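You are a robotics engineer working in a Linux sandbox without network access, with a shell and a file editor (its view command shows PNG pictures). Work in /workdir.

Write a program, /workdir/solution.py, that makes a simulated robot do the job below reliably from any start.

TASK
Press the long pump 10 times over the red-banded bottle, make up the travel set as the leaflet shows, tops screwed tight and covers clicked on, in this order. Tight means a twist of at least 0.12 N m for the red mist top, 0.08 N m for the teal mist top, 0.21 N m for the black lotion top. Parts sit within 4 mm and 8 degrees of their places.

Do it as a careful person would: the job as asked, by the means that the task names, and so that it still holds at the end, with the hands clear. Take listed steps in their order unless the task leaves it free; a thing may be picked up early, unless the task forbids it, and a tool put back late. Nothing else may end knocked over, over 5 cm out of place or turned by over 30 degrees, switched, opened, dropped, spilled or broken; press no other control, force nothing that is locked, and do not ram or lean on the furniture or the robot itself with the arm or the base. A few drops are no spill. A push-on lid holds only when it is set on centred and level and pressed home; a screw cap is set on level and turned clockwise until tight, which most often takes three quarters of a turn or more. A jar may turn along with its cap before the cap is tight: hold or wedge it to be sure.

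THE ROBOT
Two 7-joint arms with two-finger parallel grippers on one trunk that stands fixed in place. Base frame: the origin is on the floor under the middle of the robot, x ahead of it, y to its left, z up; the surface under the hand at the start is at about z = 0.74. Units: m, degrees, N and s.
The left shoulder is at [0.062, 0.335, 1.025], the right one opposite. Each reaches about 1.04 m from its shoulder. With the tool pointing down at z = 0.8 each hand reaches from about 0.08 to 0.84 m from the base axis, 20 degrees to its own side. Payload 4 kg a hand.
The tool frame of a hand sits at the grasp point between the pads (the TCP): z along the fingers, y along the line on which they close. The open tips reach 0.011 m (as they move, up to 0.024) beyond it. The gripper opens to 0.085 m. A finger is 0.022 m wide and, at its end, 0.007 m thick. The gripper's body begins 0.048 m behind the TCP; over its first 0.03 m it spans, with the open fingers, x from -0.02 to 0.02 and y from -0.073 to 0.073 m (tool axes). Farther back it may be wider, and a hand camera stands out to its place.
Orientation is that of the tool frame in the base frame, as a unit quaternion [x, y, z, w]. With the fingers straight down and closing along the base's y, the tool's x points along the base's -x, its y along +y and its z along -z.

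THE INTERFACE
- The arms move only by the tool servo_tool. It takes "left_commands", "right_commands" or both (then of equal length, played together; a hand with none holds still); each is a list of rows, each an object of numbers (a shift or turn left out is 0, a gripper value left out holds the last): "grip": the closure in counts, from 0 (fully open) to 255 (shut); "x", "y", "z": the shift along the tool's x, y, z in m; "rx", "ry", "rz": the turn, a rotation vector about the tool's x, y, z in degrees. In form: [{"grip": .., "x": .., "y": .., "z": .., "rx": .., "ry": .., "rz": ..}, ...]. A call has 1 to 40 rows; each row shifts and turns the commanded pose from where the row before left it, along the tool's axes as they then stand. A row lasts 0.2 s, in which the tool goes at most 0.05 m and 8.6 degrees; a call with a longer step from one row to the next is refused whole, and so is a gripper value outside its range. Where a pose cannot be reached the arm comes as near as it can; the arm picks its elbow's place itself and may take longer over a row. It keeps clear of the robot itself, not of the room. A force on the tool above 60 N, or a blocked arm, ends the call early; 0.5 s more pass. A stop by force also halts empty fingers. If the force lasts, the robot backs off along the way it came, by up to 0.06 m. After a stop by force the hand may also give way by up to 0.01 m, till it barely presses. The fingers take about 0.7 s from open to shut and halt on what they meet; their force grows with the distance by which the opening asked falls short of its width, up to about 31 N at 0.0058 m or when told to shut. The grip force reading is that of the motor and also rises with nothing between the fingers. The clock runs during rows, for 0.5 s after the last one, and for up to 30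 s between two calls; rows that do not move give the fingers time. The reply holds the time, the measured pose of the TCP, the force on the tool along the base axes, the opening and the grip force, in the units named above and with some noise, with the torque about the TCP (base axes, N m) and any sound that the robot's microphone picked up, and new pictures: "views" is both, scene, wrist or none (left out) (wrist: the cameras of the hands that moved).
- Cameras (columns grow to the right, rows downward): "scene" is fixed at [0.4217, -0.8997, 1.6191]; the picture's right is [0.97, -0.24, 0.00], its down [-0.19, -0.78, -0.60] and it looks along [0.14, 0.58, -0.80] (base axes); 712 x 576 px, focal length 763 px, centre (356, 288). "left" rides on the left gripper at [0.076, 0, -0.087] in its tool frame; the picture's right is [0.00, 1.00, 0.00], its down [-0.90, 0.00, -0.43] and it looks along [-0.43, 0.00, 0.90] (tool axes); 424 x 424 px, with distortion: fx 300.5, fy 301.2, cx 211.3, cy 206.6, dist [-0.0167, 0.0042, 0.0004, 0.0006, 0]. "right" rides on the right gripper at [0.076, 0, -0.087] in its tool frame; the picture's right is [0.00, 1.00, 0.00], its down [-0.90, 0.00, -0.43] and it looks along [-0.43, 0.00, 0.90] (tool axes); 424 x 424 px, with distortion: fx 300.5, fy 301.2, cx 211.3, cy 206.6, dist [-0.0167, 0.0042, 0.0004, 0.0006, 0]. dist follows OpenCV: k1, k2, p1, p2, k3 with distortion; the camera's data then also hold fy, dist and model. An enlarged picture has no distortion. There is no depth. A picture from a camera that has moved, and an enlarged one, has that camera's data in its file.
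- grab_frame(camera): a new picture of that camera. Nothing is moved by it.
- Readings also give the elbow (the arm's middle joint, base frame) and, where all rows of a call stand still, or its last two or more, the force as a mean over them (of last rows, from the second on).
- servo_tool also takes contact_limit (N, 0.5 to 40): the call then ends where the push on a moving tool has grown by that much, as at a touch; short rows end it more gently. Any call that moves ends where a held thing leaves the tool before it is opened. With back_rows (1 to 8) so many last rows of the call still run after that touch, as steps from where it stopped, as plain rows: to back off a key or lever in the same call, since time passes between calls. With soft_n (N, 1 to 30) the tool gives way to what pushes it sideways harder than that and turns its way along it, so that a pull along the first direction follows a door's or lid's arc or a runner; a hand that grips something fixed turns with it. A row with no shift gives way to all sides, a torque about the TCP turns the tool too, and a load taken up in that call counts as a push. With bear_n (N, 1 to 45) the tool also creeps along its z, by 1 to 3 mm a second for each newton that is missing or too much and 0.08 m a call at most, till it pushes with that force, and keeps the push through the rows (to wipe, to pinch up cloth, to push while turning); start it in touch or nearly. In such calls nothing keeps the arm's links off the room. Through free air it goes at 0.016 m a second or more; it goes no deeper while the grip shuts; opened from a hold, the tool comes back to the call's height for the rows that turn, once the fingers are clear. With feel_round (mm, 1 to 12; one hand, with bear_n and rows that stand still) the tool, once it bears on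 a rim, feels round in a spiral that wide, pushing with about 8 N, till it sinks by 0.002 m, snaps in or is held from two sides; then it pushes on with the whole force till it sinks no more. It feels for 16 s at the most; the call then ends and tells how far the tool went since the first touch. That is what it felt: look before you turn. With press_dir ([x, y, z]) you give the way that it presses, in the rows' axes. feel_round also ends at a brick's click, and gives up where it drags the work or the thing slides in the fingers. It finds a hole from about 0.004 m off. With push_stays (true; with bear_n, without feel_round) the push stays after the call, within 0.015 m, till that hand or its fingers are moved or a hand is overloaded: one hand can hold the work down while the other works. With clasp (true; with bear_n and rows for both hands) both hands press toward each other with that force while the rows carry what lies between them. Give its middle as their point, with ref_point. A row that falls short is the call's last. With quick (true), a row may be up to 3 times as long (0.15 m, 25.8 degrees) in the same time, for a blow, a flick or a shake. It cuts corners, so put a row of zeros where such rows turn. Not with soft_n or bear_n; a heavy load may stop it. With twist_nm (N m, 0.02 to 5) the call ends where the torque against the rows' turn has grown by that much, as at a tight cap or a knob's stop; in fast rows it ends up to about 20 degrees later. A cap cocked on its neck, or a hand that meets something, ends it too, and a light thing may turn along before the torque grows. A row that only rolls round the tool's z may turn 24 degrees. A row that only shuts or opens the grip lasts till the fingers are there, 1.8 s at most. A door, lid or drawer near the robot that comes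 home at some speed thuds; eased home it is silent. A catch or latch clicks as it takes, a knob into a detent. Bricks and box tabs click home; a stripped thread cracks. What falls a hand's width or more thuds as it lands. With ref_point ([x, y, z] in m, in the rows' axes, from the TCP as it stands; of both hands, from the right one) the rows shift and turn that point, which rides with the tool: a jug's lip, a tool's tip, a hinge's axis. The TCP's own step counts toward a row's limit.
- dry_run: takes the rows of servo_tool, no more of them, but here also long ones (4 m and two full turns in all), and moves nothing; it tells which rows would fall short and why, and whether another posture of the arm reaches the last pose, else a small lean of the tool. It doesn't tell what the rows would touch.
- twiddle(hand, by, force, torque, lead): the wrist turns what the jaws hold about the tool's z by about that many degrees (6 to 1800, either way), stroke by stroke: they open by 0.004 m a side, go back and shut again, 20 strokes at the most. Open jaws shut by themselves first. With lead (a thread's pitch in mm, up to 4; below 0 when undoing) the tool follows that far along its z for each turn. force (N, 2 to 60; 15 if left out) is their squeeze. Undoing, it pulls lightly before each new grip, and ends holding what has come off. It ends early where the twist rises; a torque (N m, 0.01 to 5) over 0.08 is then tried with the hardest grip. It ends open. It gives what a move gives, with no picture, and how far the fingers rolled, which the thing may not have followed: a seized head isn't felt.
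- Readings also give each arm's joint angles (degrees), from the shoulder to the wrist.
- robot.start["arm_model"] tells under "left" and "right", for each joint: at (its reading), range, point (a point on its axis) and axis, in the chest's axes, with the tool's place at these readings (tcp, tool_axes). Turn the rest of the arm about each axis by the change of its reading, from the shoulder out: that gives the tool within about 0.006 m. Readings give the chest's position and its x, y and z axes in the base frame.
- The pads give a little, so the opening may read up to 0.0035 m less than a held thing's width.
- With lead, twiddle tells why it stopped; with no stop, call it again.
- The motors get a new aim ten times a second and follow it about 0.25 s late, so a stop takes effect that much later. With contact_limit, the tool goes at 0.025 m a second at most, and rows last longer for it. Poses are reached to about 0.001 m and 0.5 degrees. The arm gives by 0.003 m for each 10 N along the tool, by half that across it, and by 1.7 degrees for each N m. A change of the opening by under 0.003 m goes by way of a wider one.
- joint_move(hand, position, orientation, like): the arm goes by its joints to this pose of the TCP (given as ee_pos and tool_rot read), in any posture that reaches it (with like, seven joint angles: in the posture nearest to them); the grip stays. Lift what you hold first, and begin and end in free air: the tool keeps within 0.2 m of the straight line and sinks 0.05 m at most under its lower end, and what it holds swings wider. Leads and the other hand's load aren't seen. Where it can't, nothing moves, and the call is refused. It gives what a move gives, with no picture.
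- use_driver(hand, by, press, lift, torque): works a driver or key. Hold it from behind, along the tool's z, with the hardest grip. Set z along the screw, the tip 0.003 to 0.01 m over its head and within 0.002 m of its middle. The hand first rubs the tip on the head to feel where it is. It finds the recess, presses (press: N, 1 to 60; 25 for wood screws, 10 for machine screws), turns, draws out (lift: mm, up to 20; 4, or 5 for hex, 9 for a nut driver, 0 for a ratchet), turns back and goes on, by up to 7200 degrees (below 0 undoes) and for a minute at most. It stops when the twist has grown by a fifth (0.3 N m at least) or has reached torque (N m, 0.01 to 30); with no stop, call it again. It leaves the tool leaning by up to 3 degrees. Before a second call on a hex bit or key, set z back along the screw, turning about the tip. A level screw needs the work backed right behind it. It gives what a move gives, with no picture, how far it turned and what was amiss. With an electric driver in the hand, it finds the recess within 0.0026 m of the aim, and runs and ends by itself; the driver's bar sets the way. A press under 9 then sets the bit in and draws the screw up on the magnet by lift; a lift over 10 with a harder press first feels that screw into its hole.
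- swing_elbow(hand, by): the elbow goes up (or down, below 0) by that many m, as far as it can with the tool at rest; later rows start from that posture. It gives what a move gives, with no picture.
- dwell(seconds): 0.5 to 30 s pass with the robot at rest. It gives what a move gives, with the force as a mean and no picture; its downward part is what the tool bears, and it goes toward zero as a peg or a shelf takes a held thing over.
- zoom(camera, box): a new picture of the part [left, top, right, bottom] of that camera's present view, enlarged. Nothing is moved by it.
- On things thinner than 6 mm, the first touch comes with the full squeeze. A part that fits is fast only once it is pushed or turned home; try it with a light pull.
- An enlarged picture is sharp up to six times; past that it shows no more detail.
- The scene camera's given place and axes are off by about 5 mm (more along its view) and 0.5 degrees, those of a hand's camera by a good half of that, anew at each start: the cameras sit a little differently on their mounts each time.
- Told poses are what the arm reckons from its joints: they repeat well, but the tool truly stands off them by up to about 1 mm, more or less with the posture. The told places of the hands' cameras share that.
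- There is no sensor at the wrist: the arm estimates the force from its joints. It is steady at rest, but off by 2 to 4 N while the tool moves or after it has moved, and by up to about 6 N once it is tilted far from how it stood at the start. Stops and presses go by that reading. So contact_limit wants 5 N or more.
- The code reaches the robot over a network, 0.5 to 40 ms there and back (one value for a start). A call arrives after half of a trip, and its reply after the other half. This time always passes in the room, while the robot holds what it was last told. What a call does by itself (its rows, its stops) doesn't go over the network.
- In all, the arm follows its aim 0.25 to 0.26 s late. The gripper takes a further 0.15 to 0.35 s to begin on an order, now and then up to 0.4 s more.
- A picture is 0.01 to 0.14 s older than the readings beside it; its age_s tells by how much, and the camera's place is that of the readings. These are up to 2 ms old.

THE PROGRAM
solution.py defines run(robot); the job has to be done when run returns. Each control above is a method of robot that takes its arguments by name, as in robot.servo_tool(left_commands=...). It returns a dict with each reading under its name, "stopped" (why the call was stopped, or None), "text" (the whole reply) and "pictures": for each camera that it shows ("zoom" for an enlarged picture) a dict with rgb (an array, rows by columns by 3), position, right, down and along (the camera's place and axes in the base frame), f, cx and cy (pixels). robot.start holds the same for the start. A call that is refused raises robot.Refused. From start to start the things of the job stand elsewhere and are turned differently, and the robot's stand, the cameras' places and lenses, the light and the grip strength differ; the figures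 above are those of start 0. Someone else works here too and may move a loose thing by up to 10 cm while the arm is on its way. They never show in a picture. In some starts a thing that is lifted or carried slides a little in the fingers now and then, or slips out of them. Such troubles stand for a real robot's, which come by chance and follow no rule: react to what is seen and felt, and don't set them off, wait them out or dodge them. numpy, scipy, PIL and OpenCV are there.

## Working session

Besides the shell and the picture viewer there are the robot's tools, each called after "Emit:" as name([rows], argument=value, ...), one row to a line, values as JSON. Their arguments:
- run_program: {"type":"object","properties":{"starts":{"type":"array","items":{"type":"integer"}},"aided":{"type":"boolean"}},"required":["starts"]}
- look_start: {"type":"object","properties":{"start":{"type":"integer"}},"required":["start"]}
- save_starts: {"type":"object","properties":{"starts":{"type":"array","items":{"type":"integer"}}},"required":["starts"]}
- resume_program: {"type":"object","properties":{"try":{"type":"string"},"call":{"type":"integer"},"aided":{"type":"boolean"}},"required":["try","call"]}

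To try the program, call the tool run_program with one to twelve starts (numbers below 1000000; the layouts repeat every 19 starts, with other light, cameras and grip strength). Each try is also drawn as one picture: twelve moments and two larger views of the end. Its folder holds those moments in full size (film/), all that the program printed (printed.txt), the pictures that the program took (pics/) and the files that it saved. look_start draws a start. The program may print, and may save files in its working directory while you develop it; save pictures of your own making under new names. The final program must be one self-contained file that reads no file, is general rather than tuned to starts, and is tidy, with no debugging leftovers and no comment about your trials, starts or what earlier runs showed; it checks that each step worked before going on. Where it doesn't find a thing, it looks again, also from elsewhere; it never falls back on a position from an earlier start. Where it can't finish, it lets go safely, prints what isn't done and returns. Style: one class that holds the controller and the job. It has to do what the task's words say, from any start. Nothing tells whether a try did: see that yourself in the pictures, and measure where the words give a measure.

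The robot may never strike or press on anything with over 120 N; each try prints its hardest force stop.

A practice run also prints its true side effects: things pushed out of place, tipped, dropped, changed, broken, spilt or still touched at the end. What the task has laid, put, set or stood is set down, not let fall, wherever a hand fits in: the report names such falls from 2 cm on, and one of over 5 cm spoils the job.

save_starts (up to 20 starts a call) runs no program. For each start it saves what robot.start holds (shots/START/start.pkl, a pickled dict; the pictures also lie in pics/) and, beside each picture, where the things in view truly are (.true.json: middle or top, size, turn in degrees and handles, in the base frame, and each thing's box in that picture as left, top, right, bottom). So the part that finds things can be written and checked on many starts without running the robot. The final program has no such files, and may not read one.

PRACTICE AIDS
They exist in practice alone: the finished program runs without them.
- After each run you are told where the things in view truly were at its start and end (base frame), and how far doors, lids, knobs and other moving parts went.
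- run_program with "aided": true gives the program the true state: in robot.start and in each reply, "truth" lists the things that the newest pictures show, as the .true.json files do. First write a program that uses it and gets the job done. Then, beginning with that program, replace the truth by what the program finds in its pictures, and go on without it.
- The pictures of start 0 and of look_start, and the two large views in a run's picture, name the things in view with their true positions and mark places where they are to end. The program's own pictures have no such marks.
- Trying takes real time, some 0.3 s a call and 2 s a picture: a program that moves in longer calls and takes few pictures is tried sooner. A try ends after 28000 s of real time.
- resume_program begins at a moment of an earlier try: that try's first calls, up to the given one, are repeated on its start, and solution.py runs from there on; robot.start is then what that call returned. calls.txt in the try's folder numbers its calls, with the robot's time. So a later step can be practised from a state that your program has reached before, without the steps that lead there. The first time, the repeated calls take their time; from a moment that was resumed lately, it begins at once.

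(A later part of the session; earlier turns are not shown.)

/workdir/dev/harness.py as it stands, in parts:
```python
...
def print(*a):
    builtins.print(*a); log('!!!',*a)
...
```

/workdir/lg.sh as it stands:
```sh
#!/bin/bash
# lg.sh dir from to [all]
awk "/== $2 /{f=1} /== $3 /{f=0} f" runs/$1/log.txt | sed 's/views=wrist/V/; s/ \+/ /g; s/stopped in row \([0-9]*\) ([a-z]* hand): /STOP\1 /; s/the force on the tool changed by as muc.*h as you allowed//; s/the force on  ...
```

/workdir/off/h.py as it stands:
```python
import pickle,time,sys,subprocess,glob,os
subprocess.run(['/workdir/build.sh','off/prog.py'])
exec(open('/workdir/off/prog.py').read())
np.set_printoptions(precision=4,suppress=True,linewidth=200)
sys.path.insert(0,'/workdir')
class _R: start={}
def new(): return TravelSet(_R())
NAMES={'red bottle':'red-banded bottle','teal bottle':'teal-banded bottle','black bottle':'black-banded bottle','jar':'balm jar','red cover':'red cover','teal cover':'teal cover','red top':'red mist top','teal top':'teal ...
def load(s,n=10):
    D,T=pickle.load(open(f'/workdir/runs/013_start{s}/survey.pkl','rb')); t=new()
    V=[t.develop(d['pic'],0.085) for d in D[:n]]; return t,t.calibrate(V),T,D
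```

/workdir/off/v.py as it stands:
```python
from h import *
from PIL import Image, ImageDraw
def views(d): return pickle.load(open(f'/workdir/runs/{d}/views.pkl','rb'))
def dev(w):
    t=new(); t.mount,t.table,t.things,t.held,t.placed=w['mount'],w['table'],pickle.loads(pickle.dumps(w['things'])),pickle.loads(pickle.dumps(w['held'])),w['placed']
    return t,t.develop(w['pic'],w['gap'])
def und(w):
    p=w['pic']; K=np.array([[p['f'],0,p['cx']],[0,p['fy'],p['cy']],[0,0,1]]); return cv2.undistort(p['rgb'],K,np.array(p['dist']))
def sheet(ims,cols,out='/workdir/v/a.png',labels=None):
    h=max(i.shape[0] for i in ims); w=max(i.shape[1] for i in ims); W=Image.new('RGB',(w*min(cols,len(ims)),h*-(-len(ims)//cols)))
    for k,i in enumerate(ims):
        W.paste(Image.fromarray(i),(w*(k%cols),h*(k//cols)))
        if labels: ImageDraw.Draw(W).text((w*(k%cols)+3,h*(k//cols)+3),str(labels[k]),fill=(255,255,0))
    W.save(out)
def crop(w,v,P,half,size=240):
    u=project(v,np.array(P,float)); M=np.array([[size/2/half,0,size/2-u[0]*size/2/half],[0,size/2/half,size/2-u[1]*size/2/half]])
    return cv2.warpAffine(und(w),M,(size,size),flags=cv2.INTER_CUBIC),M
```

View /workdir/runs/016_start16/film.png

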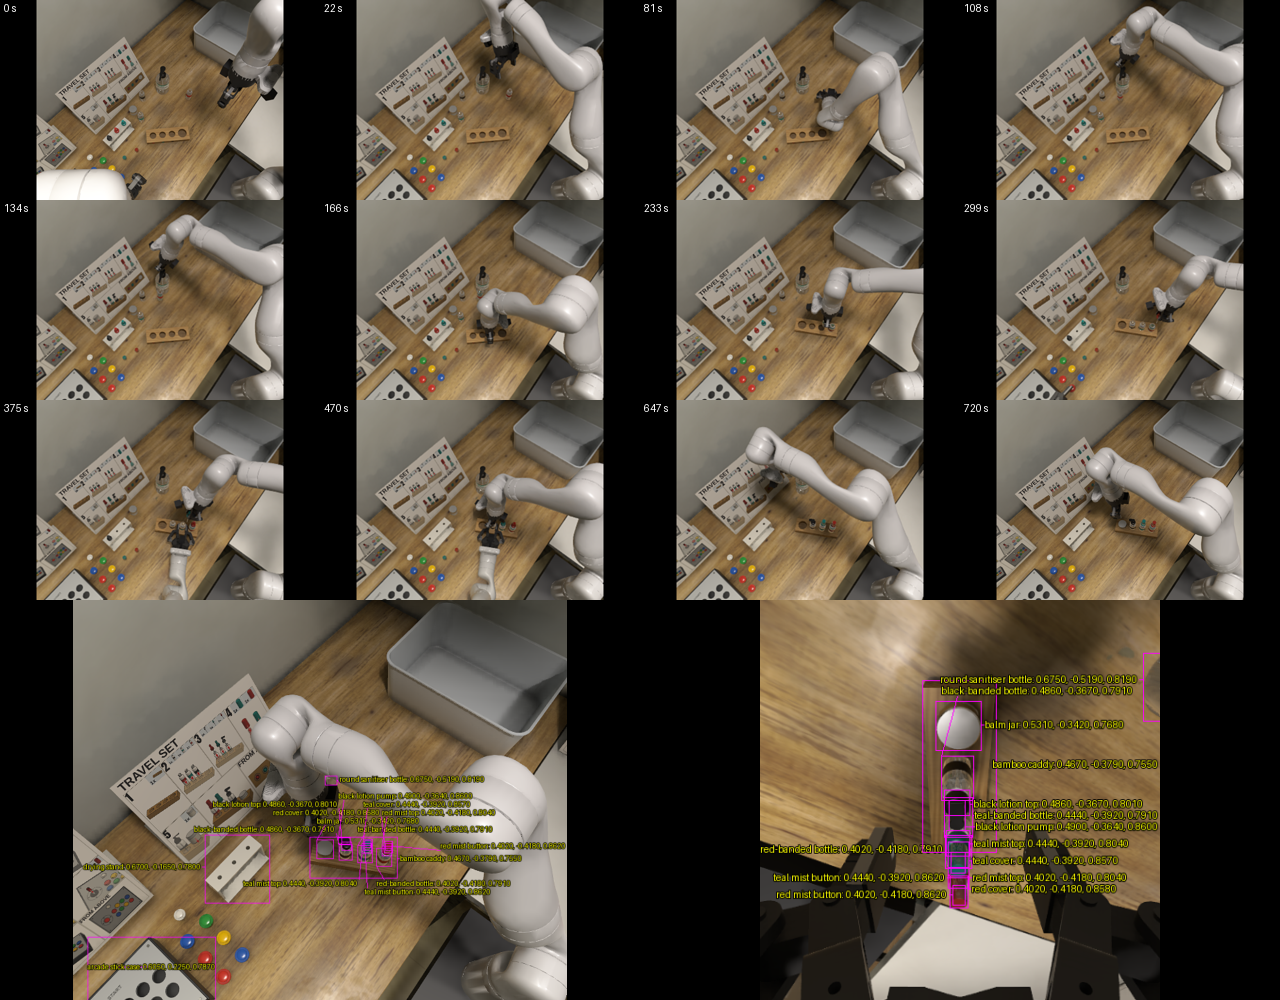

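```bash
cd /workdir && W=210 ./lg.sh 016_start16 7 8 all | cut -c1-200 | head -80
```

```text
== 7 the red top call 199 clock 283.4
 #201 285.8 r7 [ 0.6674 -0.1799 0.922 ] y260.1 p-9.7 F [0.5, 0.4, 0.5] Tz 0.23 g 0.036 
 #202 286.5 r1 V [ 0.6672 -0.1798 0.9225] y260.0 p-9.7 F [0.5, -0.1, 0.6] Tz 0.14 g 0.036 
 spot True fit 0.75 red top err [0.2 0.1] tilt 0 z [0.747, 0.84]/0.8211 yaw 180.0/-180 (age 0)
 #204 287.3 r1 [ 0.6682 -0.1785 0.9092] y259.9 p-10.5 F [1.1, 0.0, 1.0] Tz 0.29 g 0.036 
 #205 290.4 r13 conta=7 [ 0.6701 -0.168 0.8477] y260.0 p-9.7 F [0.1, 0.6, 2.3] Tz 0.26 g 0.036 
 #206 291.1 r1 [ 0.6688 -0.1679 0.8488] y260.0 p-10.1 F [-0.4, 1.1, 0.0] Tz 0.11 g 0.036 
 #207 291.8 r1 [ 0.6698 -0.1677 0.8493] y260.0 p-10.0 F [-0.2, 0.4, 0.1] Tz 0.13 g 0.036 
 #208 293.1 r1 [ 0.6698 -0.1677 0.8493] y260.0 p-10.0 F [-0.2, 0.7, 0.1] Tz 0.15 g 0.0223 
 #209 294.8 r6 [ 0.6694 -0.1683 0.9348] y260.0 p-10.1 F [0.9, -0.3, 0.3] Tz 0.08 g 0.0223 
 #211 299.5 r20 [ 0.3944 -0.4304 0.9561] y230.1 p-9.7 F [0.6, 0.7, 0.4] Tz 0.31 g 0.0223 
 #212 300.2 r1 V [ 0.3946 -0.4304 0.9565] y230.1 p-9.7 F [0.7, 0.4, 0.4] Tz 0.26 g 0.0223 
 load before red top err [0.2 0.7] tilt 0 z [0.854, 0.948]/0.9283 yaw 151.0/150 (age 0)
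 load after red top err [0.9 1.3] tilt 0 z [0.854, 0.948]/0.9283 yaw 151.0/150 (age 0) fit [0.94] foot [-0.0012 0.0001 0.0284]
 sight shift [-1.6 -1. ] fit 0.78 [ 0.4044 -0.4172]
 #214 304.6 l19 [ 0.3743 -0.3647 0.8062] y120.2 p-79.9 F [-2.0, 4.3, 0.3] Tz -0.05 g 0.0413 
 #215 305.3 l1 [ 0.3806 -0.3776 0.804 ] y119.7 p-79.9 F [-0.6, 4.4, 1.1] Tz -0.22 g 0.0413 
 #216 306.1 l1 [ 0.3823 -0.3775 0.804 ] y119.7 p-79.8 F [-1.0, 4.3, 0.5] Tz -0.17 g 0.0413 
 #217 306.8 l1 [ 0.3814 -0.3781 0.8046] y119.6 p-79.9 F [-0.8, 4.4, 0.4] Tz -0.29 g 0.0413 
 #218 308.9 l7 conta=7 [ 0.3992 -0.4068 0.7974] y120.2 p-80.0 F [-0.7, 3.6, 1.0] Tz -0.18 g 0.0413 
 #219 309.6 l1 [ 0.3989 -0.4083 0.7984] y120.2 p-80.0 F [-0.2, 4.2, 1.3] Tz -0.33 g 0.0413 
 #220 310.3 l1 [ 0.3989 -0.4082 0.7984] y120.2 p-80.0 F [-0.3, 4.0, 1.0] Tz -0.37 g 0.0413 
 #221 311.4 l1 [ 0.3991 -0.408 0.7981] y120.2 p-79.9 F [-0.4, 3.2, 1.2] Tz -0.2 g 0.03 
 #223 312.2 r1 [ 0.3927 -0.431 0.9556] y230.2 p-10.2 F [1.2, -0.1, 0.5] Tz 0.2 g 0.0223 
 #224 312.9 r1 V [ 0.3926 -0.431 0.9555] y230.2 p-10.2 F [1.4, 0.2, 0.2] Tz 0.17 g 0.0223 
 load before red top err [1.1 0.9] tilt 0 z [0.853, 0.947]/0.9274 yaw 151.0/150 (age 0)
 load after red top err [-0.2 -0.3] tilt 0 z [0.853, 0.947]/0.9244 yaw 151.0/150 (age 0) fit [0.89] foot [-0.0034 -0.0002 0.031 ]
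 sight shift [-0.2 -0.4] fit 0.80 [ 0.4042 -0.4176]
 #225 313.6 r1 [ 0.4029 -0.4189 0.9583] y230.1 p-10.1 F [0.2, -0.1, 0.7] Tz 0.3 g 0.0223 
 #226 317.5 r17 conta=7 [ 0.4025 -0.42 0.8752] y230.1 p-9.7 F [1.0, 0.2, 0.5] Tz 0.26 g 0.0223 
 #227 318.2 r1 [ 0.4029 -0.4194 0.8751] y230.0 p-9.7 F [1.0, 0.5, -0.1] Tz 0.24 g 0.0223 
 #228 319.8 r5 conta=6 [ 0.4035 -0.4193 0.8664] y230.0 p-10.2 F [0.7, 0.3, 0.8] Tz 0.31 g 0.0223 STOP5 
 #229 336.9 r5 bear_=8 feel_=4 [ 0.4037 -0.4197 0.8662] y230.0 p-10.6 F [2.7, 1.4, 7.0] Tz -0.18 g 0.0223 the right tool went since the first touch: [0.0001, -0.0005, 0.0]
 #230 337.6 r1 [ 0.4036 -0.4196 0.8661] y230.0 p-10.5 F [2.3, 0.8, 12.3] Tz -0.18 g 0.0223 
 #231 339.2 r24 twist=0.27 [ 0.4018 -0.4188 0.8607] y197.8 p-9.8 F [1.2, 0.5, -0.9] Tz 0.17 g 0.0223 STOP6 the torque grew by the amount asked; the commanded pose is 
 #232 340.3 l1 [ 0.3985 -0.4085 0.7975] y120.3 p-79.9 F [-0.3, 3.0, 0.6] Tz -0.07 g 0.0415 
 #233 341.6 l4 [ 0.3712 -0.3613 0.808 ] y120.1 p-79.8 F [-1.0, 1.7, 0.4] Tz 0.08 g 0.042 
 #234 344.5 r12 [ 0.4029 -0.4157 0.8607] y109.9 p-9.7 F [0.6, 0.1, -1.6] Tz 0.09 g 0.0223 
 #235 345.6 r1 [ 0.4028 -0.4158 0.8612] y109.9 p-9.7 F [0.3, 0.1, -0.9] Tz 0.08 g 0.0365 
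 #236 346.9 r4 [ 0.3983 -0.4051 0.9308] y109.9 p-9.8 F [0.8, 0.2, -0.2] Tz -0.04 g 0.0365 
 released red top err [-0.3 1.6] tilt 0 z [0.757, 0.851]/0.8295 yaw 32.0/30 (age 0)
 cpu 1.1
```

```bash
cd /workdir && W=230 ./lg.sh 016_start16 8 11 all | grep -v -E "^ #[0-9]+ [0-9.]+ l" | awk '/sight shift/{c++} /==/{c=0;print;next} c>=2 || /load|sight|spot/' | cut -c1-190
```

```text
== 8 the teal top call 236 clock 346.9
 spot True fit 0.96 teal top err [0. 0.2] tilt 0 z [0.747, 0.84]/0.8211 yaw 180.0/-180 (age 0)
 load before teal top err [-0.3 0.5] tilt 0 z [0.852, 0.946]/0.9264 yaw -179.0/-180 (age 0)
 load after teal top err [0.2 1.2] tilt 0 z [0.852, 0.946]/0.9264 yaw -179.0/-180 (age 0) fit [0.94] foot [-0.0009 -0.0001 0.0285]
 sight shift [-2.4 -0.6] fit 0.55 [ 0.4444 -0.3929]
 load before teal top err [0.8 1.2] tilt 0 z [0.853, 0.947]/0.9275 yaw -179.0/-180 (age 0)
 load after teal top err [0.9 1. ] tilt 0 z [0.853, 0.947]/0.9275 yaw -179.0/-180 (age 0) fit [0.97] foot [-0.001 0.0001 0.0285]
 sight shift [0.3 0.1] fit 0.61 [ 0.4447 -0.3928]
 #262 376.1 r1 [ 0.4424 -0.3964 0.9556] y230.0 p-10.1 F [0.6, 0.1, 0.4] Tz 0.3 g 0.0223 
 #263 380.0 r17 conta=7 [ 0.4421 -0.3951 0.8722] y230.0 p-9.7 F [1.2, 1.0, 0.7] Tz 0.4 g 0.0223 
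 #264 380.7 r1 [ 0.4431 -0.3962 0.8736] y230.0 p-10.2 F [1.4, 1.1, 0.0] Tz 0.29 g 0.0223 
 #265 381.4 r1 [ 0.4414 -0.3961 0.8722] y230.0 p-10.1 F [1.4, 1.0, 0.1] Tz 0.29 g 0.0223 
 #266 382.1 r1 [ 0.4421 -0.3954 0.8726] y230.0 p-10.1 F [1.0, 0.9, 0.0] Tz 0.27 g 0.0223 
 #267 383.4 r5 conta=6 [ 0.4421 -0.3957 0.866 ] y230.0 p-10.1 F [1.2, 1.2, -0.2] Tz 0.13 g 0.0223 STOP4 
 #268 400.9 r5 bear_=8 feel_=4 [ 0.4395 -0.3943 0.8597] y230.5 p-9.8 F [1.3, -7.4, 7.7] Tz 0.1 g 0.0223 the right tool went since the first touch: [-0.0026, 0.0014, 0.0001]
 #269 401.6 r1 [ 0.4397 -0.3941 0.8596] y230.5 p-9.8 F [0.7, -7.6, 12.6] Tz 0.13 g 0.0223 
 #270 403.6 r25 twist=0.22999999999999998 [ 0.4398 -0.3931 0.8595] y206.4 p-10.5 F [0.6, 0.5, 0.4] Tz 0.12 g 0.0223 STOP4 the torque grew by the amount asked; the commanded pose is 
 #273 409.9 r17 [ 0.4439 -0.3875 0.8594] y79.5 p-10.1 F [1.1, 0.2, -0.6] Tz 0.23 g 0.0223 
 #274 411.0 r1 [ 0.4439 -0.3875 0.8594] y79.5 p-10.1 F [0.8, -0.1, -0.1] Tz 0.17 g 0.0365 
 #275 412.3 r4 [ 0.4461 -0.3758 0.9282] y79.7 p-10.1 F [1.3, -0.8, -0.5] Tz 0.04 g 0.0365 
 released teal top err [ 0.1 -1.4] tilt 0 z [0.757, 0.85]/0.8312 yaw 31.0/30 (age 0)
 cpu 1.2
== 9 the black top call 275 clock 412.3
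 spot True fit 0.62 black top err [-0.3 0.6] tilt 0 z [0.747, 0.838]/0.8211 yaw 180.0/-180 (age 0)
 load before black top err [ 0.5 -0.6] tilt 1 z [0.854, 0.946]/0.9283 yaw -130.0/-130 (age 0)
 load after black top err [0.9 0.5] tilt 1 z [0.854, 0.946]/0.9283 yaw -130.0/-130 (age 0) fit [0.53] foot [ 0.0016 -0.0004 0.0269]
 sight shift [-4.5 1.4] fit 0.51 [ 0.4846 -0.3662]
 load before black top err [-0.1 1.3] tilt 0 z [0.852, 0.944]/0.9264 yaw -130.0/-130 (age 0)
 load after black top err [-0.5 0.7] tilt 0 z [0.852, 0.944]/0.9264 yaw -130.0/-130 (age 0) fit [0.52] foot [ 0.0009 -0.0003 0.0269]
 sight shift [0.5 0.3] fit 0.57 [ 0.4851 -0.366 ]
 #303 441.5 r1 [ 0.4852 -0.3678 0.9542] y230.1 p0.2 F [0.2, 0.7, 0.0] Tz 0.21 g 0.0228 
 #304 445.4 r17 conta=7 [ 0.4836 -0.3655 0.8712] y230.2 p0.1 F [0.1, 0.5, 0.5] Tz 0.27 g 0.0228 
 #305 446.1 r1 [ 0.4848 -0.3673 0.8712] y230.1 p-0.4 F [0.7, 0.9, 0.5] Tz 0.16 g 0.0228 
 #306 447.7 r5 conta=6 [ 0.4846 -0.3671 0.8587] y230.2 p0.3 F [0.5, -0.1, 1.5] Tz 0.3 g 0.0228 STOP5 
 #307 448.4 r1 [ 0.4847 -0.3671 0.8587] y230.2 p0.3 F [0.0, 0.1, 3.8] Tz 0.31 g 0.0228 
 #308 453.9 r25 twist=0.36 [ 0.4859 -0.3661 0.8567] y50.2 p-0.1 F [0.0, -0.3, 5.2] Tz 0.27 g 0.0228 
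 #309 455.4 r1 [ 0.4858 -0.366 0.8568] y50.2 p-0.1 F [1.3, 0.0, 0.3] Tz 0.21 g 0.036 
 #310 456.5 r3 [ 0.4852 -0.3659 0.8992] y49.7 p-0.1 F [0.8, 0.1, -0.8] Tz 0.09 g 0.036 
 released black top err [0.5 0. ] tilt 0 z [0.756, 0.848]/0.8298 yaw 50.0/50 (age 0)
 #311 461.7 r23 [ 0.4855 -0.3658 0.9019] y230.6 p-0.1 F [0.8, 0.5, 0.1] Tz 0.12 g 0.036 
 #312 464.2 r10 conta=7 [ 0.4848 -0.3668 0.8559] y230.4 p-0.1 F [1.6, 0.4, 0.5] Tz 0.29 g 0.036 
 #313 464.9 r1 [ 0.4868 -0.367 0.856 ] y229.9 p-0.0 F [1.7, 0.1, 0.7] Tz 0.09 g 0.036 
 #314 465.6 r1 [ 0.4866 -0.367 0.8562] y229.9 p-0.0 F [1.5, 0.6, 0.1] Tz 0.12 g 0.036 
 #315 466.3 r1 [ 0.4853 -0.3671 0.8561] y229.9 p-0.0 F [2.4, 0.3, 0.3] Tz 0.05 g 0.036 
 #316 467.6 r1 [ 0.4852 -0.367 0.8563] y229.9 p-0.0 F [2.2, 0.4, 0.7] Tz -0.01 g 0.0228 
 #317 469.9 r24 twist=0.36 [ 0.485 -0.3671 0.8559] y187.3 p-0.1 F [1.6, 0.0, 0.2] Tz 0.25 g 0.0228 STOP7 the torque grew by the amount asked; the commanded pose is 
 #320 476.8 r19 [ 0.4848 -0.3676 0.8562] y49.9 p0.2 F [0.4, 1.0, -0.9] Tz 0.16 g 0.0228 
 #321 478.4 r1 [ 0.4848 -0.3676 0.8562] y50.1 p0.2 F [0.5, 0.7, -0.6] Tz 0.15 g 0.036 
 #322 479.5 r3 [ 0.4846 -0.367 0.901 ] y50.1 p0.2 F [1.2, -0.1, -1.0] Tz 0.38 g 0.036 
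 released black top err [-1.2 0.2] tilt 0 z [0.755, 0.847]/0.8297 yaw -130.0/-130 (age 0)
 #323 484.6 r23 [ 0.4846 -0.3677 0.9005] y229.7 p0.1 F [1.6, -0.3, -0.6] Tz 0.19 g 0.036 
 #324 486.9 r9 conta=7 [ 0.4846 -0.3674 0.8551] y229.5 p0.1 F [1.2, 0.7, 1.2] Tz 0.25 g 0.036 
 #325 487.6 r1 [ 0.4851 -0.368 0.8568] y230.1 p0.0 F [0.5, -0.4, -0.1] Tz 0.07 g 0.036 
 #326 488.9 r1 [ 0.4851 -0.368 0.8567] y230.1 p0.0 F [0.4, -0.1, 0.0] Tz 0.14 g 0.0228 
 #327 494.4 r25 [ 0.4848 -0.367 0.8564] y50.4 p0.2 F [0.2, 0.9, 0.2] Tz 0.17 g 0.0228 
 #328 496.0 r1 [ 0.4847 -0.3673 0.8564] y50.4 p0.3 F [-0.1, 0.6, -0.3] Tz 0.19 g 0.036 
 #329 497.1 r3 [ 0.4851 -0.3675 0.902 ] y50.6 p0.3 F [0.0, 0.6, -0.9] Tz -0.09 g 0.036 
 released black top err [0. 0.] tilt 0 z [0.755, 0.847]/0.8294 yaw 50.0/50 (age 0)
 #330 502.2 r23 [ 0.4845 -0.3678 0.8993] y230.2 p0.1 F [0.7, 0.4, 0.4] Tz 0.25 g 0.036 
 #331 504.5 r9 conta=7 [ 0.4849 -0.3667 0.8551] y230.6 p0.2 F [1.3, 0.5, 0.4] Tz 0.24 g 0.036 
 #332 505.2 r1 [ 0.4857 -0.3672 0.8558] y230.2 p-0.3 F [1.4, 0.3, 0.3] Tz 0.21 g 0.036 
 #333 505.9 r1 [ 0.4852 -0.367 0.8558] y230.2 p-0.2 F [1.4, 0.7, -0.3] Tz 0.18 g 0.036 
 #334 507.2 r1 [ 0.4852 -0.367 0.8559] y230.2 p-0.2 F [1.1, 1.3, 0.2] Tz 0.15 g 0.0228 
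 #335 508.4 r3 [ 0.4852 -0.367 0.8559] y210.4 p-0.2 F [1.7, 0.2, 0.0] Tz 0.22 g 0.0228 
 #336 509.5 r1 [ 0.4852 -0.3671 0.856 ] y210.0 p-0.3 F [1.5, 0.3, 0.2] Tz 0.26 g 0.036 
 #337 510.8 r4 [ 0.4844 -0.3668 0.9263] y210.0 p0.1 F [1.2, 0.0, -1.3] Tz 0.09 g 0.036 
 released black top err [ 0.1 -1.1] tilt 0 z [0.755, 0.847]/0.8294 yaw 30.0/30 (age 0)
 cpu 1.3
== 10 taking the left hand away call 337 clock 510.8
```

```bash
cd /workdir && W=230 ./lg.sh 016_start16 11 99 all | awk '/sight shift/{c++} /==/{c=0;print;next} c>=1 || /load|sight|spot|!!!/' | cut -c1-170
```

```text
== 11 the red cover call 339 clock 514.4
 spot True fit 0.92 red cover err [0.1 0.5] tilt 0 z [0.74, 0.768]/0.7411 yaw 0.0/0 (age 0)
 load before red cover err [0.4 0.4] tilt 1 z [0.916, 0.945]/0.9172 yaw 1.0/0 (age 0)
 load after red cover err [0.4 0.6] tilt 1 z [0.916, 0.945]/0.9172 yaw 1.0/0 (age 0) fit [0.8] foot [ 0.0005 -0.0001 0.0342]
 sight shift [-3.6 1.5] fit 0.95 [ 0.4001 -0.4159]
 #353 529.6 r1 [ 0.3998 -0.4166 0.9539] y230.3 p-0.2 F [1.4, 0.2, -0.3] Tz 0.06 g 0.0187 
 #354 531.9 r9 conta=7 [ 0.3999 -0.416 0.9098] y230.3 p0.2 F [1.1, 0.9, 0.9] Tz 0.28 g 0.0187 
 #355 532.6 r1 [ 0.3996 -0.4165 0.9097] y230.2 p0.3 F [1.1, 0.4, 0.3] Tz 0.22 g 0.0187 
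 #356 535.3 r10 conta=6 [ 0.4001 -0.4162 0.8789] y230.2 p-0.2 F [0.9, 0.4, 0.2] Tz 0.14 g 0.0187 STOP10 
 #357 536.0 r1 [ 0.4004 -0.4164 0.8787] y230.3 p-0.2 F [0.4, 0.6, 6.2] Tz 0.15 g 0.0187 
 #358 536.7 r1 [ 0.4007 -0.4168 0.8786] y230.3 p-0.3 F [-0.4, 1.3, 12.4] Tz 0.14 g 0.0187 
 #359 537.4 r1 [ 0.4012 -0.4167 0.8784] y230.3 p-0.3 F [-1.0, 0.6, 19.3] Tz 0.18 g 0.0187 
 #360 538.1 r1 [ 0.4018 -0.4168 0.8784] y230.2 p-0.2 F [-1.6, 0.8, 23.9] Tz 0.13 g 0.0187 
 #361 538.8 r1 [ 0.4026 -0.417 0.8779] y230.3 p-0.4 F [-1.5, 1.1, 30.1] Tz 0.1 g 0.0187 
 #362 539.5 r1 [ 0.4027 -0.4167 0.8741] y230.2 p-0.4 F [-1.0, 0.2, 29.3] Tz 0.02 g 0.0185 
 ~ IN HAND red cover [-0.1 0.5 -3.7] [0.403, -0.417, 0.857] yaw 5.0 tilt 0
 #363 540.2 r1 [ 0.4027 -0.4165 0.8708] y230.2 p-0.4 F [-0.5, 0.7, 28.5] Tz 0.05 g 0.018 
 ~ IN HAND red cover [-0.1 0.2 -3.3] [0.403, -0.417, 0.857] yaw 14.0 tilt 1
 #364 540.9 r1 [ 0.4028 -0.4167 0.8707] y230.3 p-0.5 F [-1.1, 1.4, 33.9] Tz 0.04 g 0.018 
 #365 543.0 r1 [ 0.4034 -0.4172 0.8714] y230.3 p-0.6 F [1.3, -0.3, -1.2] Tz -0.02 g 0.0372 
 #366 544.5 r4 [ 0.3999 -0.4171 0.9251] y230.3 p-0.3 F [0.7, 0.7, 0.0] Tz 0.01 g 0.0372 
 released red cover err [1.5 1.7] tilt 0 z [0.844, 0.872]/0.8365 yaw 14.0/0 (age 0)
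 cpu 0.8
== 12 the teal cover call 366 clock 544.5
 spot True fit 0.95 teal cover err [0.1 0.5] tilt 0 z [0.74, 0.768]/0.7411 yaw 0.0/0 (age 0)
 load before teal cover err [0.6 0.2] tilt 1 z [0.918, 0.947]/0.9195 yaw 0.0/0 (age 0)
 load after teal cover err [0.6 0.6] tilt 1 z [0.918, 0.947]/0.9195 yaw 0.0/0 (age 0) fit [0.96] foot [-0.0003 -0.0004 0.0345]
 sight shift [0.6 0.3] fit 0.90 [ 0.4437 -0.3912]
 #379 560.2 r1 [ 0.4444 -0.3918 0.9549] y200.0 p0.2 F [0.4, -0.3, -0.1] Tz 0.1 g 0.0187 
 #380 562.5 r9 conta=7 [ 0.4439 -0.3916 0.9113] y200.0 p-0.3 F [1.4, 0.4, -0.5] Tz 0.22 g 0.0187 
 #381 563.2 r1 [ 0.4445 -0.3909 0.9127] y200.0 p0.3 F [1.3, 0.4, -1.3] Tz 0.19 g 0.0187 
 #382 565.9 r10 conta=6 [ 0.4448 -0.3912 0.8787] y200.0 p-0.1 F [1.3, -0.1, 1.4] Tz 0.23 g 0.0187 STOP10 
 #383 566.6 r1 [ 0.4452 -0.3912 0.8786] y200.0 p-0.2 F [0.5, 0.0, 6.7] Tz 0.23 g 0.0187 
 #384 567.3 r1 [ 0.4453 -0.3912 0.8785] y200.0 p-0.3 F [0.5, 0.6, 12.2] Tz 0.24 g 0.0187 
 #385 568.0 r1 [ 0.4457 -0.3915 0.8783] y200.0 p-0.4 F [-0.3, 0.8, 18.2] Tz 0.26 g 0.0187 
 #386 568.7 r1 [ 0.4462 -0.3913 0.8778] y200.0 p-0.6 F [-0.8, 0.3, 24.4] Tz 0.26 g 0.0187 
 #387 569.4 r1 [ 0.4471 -0.3917 0.8778] y200.0 p-0.8 F [-1.5, 0.3, 29.8] Tz 0.31 g 0.0187 
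 #388 570.1 r1 [ 0.4477 -0.3914 0.8761] y200.0 p-0.9 F [-2.3, 0.3, 31.2] Tz 0.38 g 0.0187 
 #389 570.8 r1 [ 0.4478 -0.3912 0.8728] y200.0 p-1.0 F [-1.7, 0.4, 31.6] Tz 0.39 g 0.0187 
 ~ IN HAND teal cover [-0.6 0.6 -5. ] [0.447, -0.392, 0.857] yaw -3.0 tilt 2
 #390 571.5 r1 [ 0.4479 -0.3914 0.8693] y200.0 p-0.9 F [-0.4, 0.4, 29.3] Tz 0.3 g 0.0185 
 ~ IN HAND teal cover [ 0.1 -0.2 -3.5] [0.447, -0.392, 0.857] yaw -8.0 tilt 1
 #391 573.8 r1 [ 0.4477 -0.3913 0.8697] y200.0 p-0.9 F [0.9, 0.0, -0.3] Tz 0.15 g 0.0372 
 #392 575.1 r4 [ 0.4439 -0.3911 0.9246] y200.0 p-0.3 F [1.1, 1.0, -0.4] Tz 0.06 g 0.0372 
 released teal cover err [4. 1.1] tilt 0 z [0.843, 0.872]/0.8348 yaw -9.0/0 (age 0)
 cpu 0.9
== 13 the jar call 392 clock 575.1
 spot True fit 0.83 jar err [ 0.7 -0. ] tilt 0 z [0.74, 0.783]/0.7411 yaw 162.0/0 (age 0)
 load before jar err [ 0.4 -0.2] tilt 0 z [0.82, 0.863]/0.8213 yaw 112.0/-50 (age 0)
 load after jar err [ 0.3 -0.2] tilt 0 z [0.82, 0.863]/0.8213 yaw 112.0/-50 (age 0) fit [0.51] foot [ 0.0067 -0. 0.0517]
 spot False fit 0.42 caddy err [3.9 0.1] tilt 0 z [0.74, 0.77]/0.7411 yaw 30.0/30 (age 0)
 spot True fit 0.81 caddy err [-0.6 2.5] tilt 0 z [0.74, 0.77]/0.7411 yaw 30.0/28 (age 0)
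!!! the jar: the caddy has been moved
== 13 the jar call 446 clock 640.4
 load before jar err [-0.7 -0.3] tilt 1 z [0.82, 0.864]/0.8217 yaw 112.0/-50 (age 0)
 load after jar err [-0.7 -0.4] tilt 1 z [0.82, 0.864]/0.8217 yaw 112.0/-50 (age 0) fit [0.47] foot [0.0066 0. 0.0517]
 spot False fit 0.50 caddy err [-0.6 2.5] tilt 0 z [0.74, 0.77]/0.7411 yaw 30.0/28 (age 0)
 spot True fit 0.78 caddy err [-0.4 2.7] tilt 0 z [0.74, 0.77]/0.7411 yaw 30.0/28 (age 0)
 sight shift [0. 0.] fit 0.71 [ 0.5307 -0.342 ]
 #494 710.9 r1 [ 0.5331 -0.3405 0.8734] y210.4 p10.2 F [1.3, -1.2, -0.9] Tz 0.04 g 0.042 
 #495 713.4 r9 conta=7 [ 0.533 -0.3408 0.8301] y210.4 p9.9 F [0.3, -0.3, -0.6] Tz 0.15 g 0.042 
 #496 714.1 r1 [ 0.5326 -0.3407 0.8297] y210.4 p9.9 F [0.8, 0.1, -0.8] Tz 0.1 g 0.042 
 #497 716.5 r9 conta=6 [ 0.5333 -0.3406 0.7998] y210.4 p9.8 F [0.7, 0.7, 0.7] Tz 0.19 g 0.042 STOP9 
 #498 717.6 r1 [ 0.5333 -0.3406 0.7997] y210.4 p9.8 F [0.9, 0.6, 0.1] Tz 0.22 g 0.0583 
 #499 719.0 r4 [ 0.5429 -0.3344 0.8691] y210.2 p9.7 F [0.6, -0.4, -0.9] Tz 0.12 g 0.0583 
 released jar err [ 0.5 -0. ] tilt 0 z [0.746, 0.789]/0.7471 yaw 111.0/-50 (age 0)
 cpu 8.7
 #500 720.1 r3 [ 0.5435 -0.3344 0.969 ] y210.3 p9.6 F [1.3, 0.0, -0.5] Tz 0.03 g 0.0583 
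!!! The travel set is made up.
```

```bash
cd /workdir && grep -n "heard" runs/016_start16/log.txt | sed 's/ j \[[^]]*\]//' | cut -c1-420; grep -E "#(231|317) " runs/016_start16/log.txt | cut -c150-600; cat > off/t4.py <<'E'
from v import *
W=views('016_start16'); a=[w for w in W if w['title']=='the jar']
print(len(a)); sheet([und(w) for w in a[1:5]],4)
for w in a[1:5]: print(w['n'],w['pose'].round(3))
E
PYTHONPATH=$PYTHONPATH:off python3 off/t4.py
```

```text
180:  #356 535.3 r10 conta=6 [ 0.4001 -0.4162  0.8789] y230.2 p-0.2 F [0.9, 0.4, 0.2] Tz 0.14 g 0.0187 stopped in row 10 (right hand): the force on the tool changed by as much as was asked; the heard: snap
212:  #382 565.9 r10 conta=6 [ 0.4448 -0.3912  0.8787] y200.0 p-0.1 F [1.3, -0.1, 1.4] Tz 0.23 g 0.0187 stopped in row 10 (right hand): the force on the tool changed by as much as was asked; the heard: snap
w 6 (right hand): the torque grew by the amount asked; the commanded pose is  
(right hand): the torque grew by the amount asked; the commanded pose is  
31
404 [  0.548  -0.363   0.873 209.94   10.056]
407 [ 0.414 -0.418  0.947 34.248 20.112]
410 [ 0.467 -0.418  0.958 83.473 10.009]
413 [  0.45   -0.369   0.96  153.898  -9.68 ]
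```

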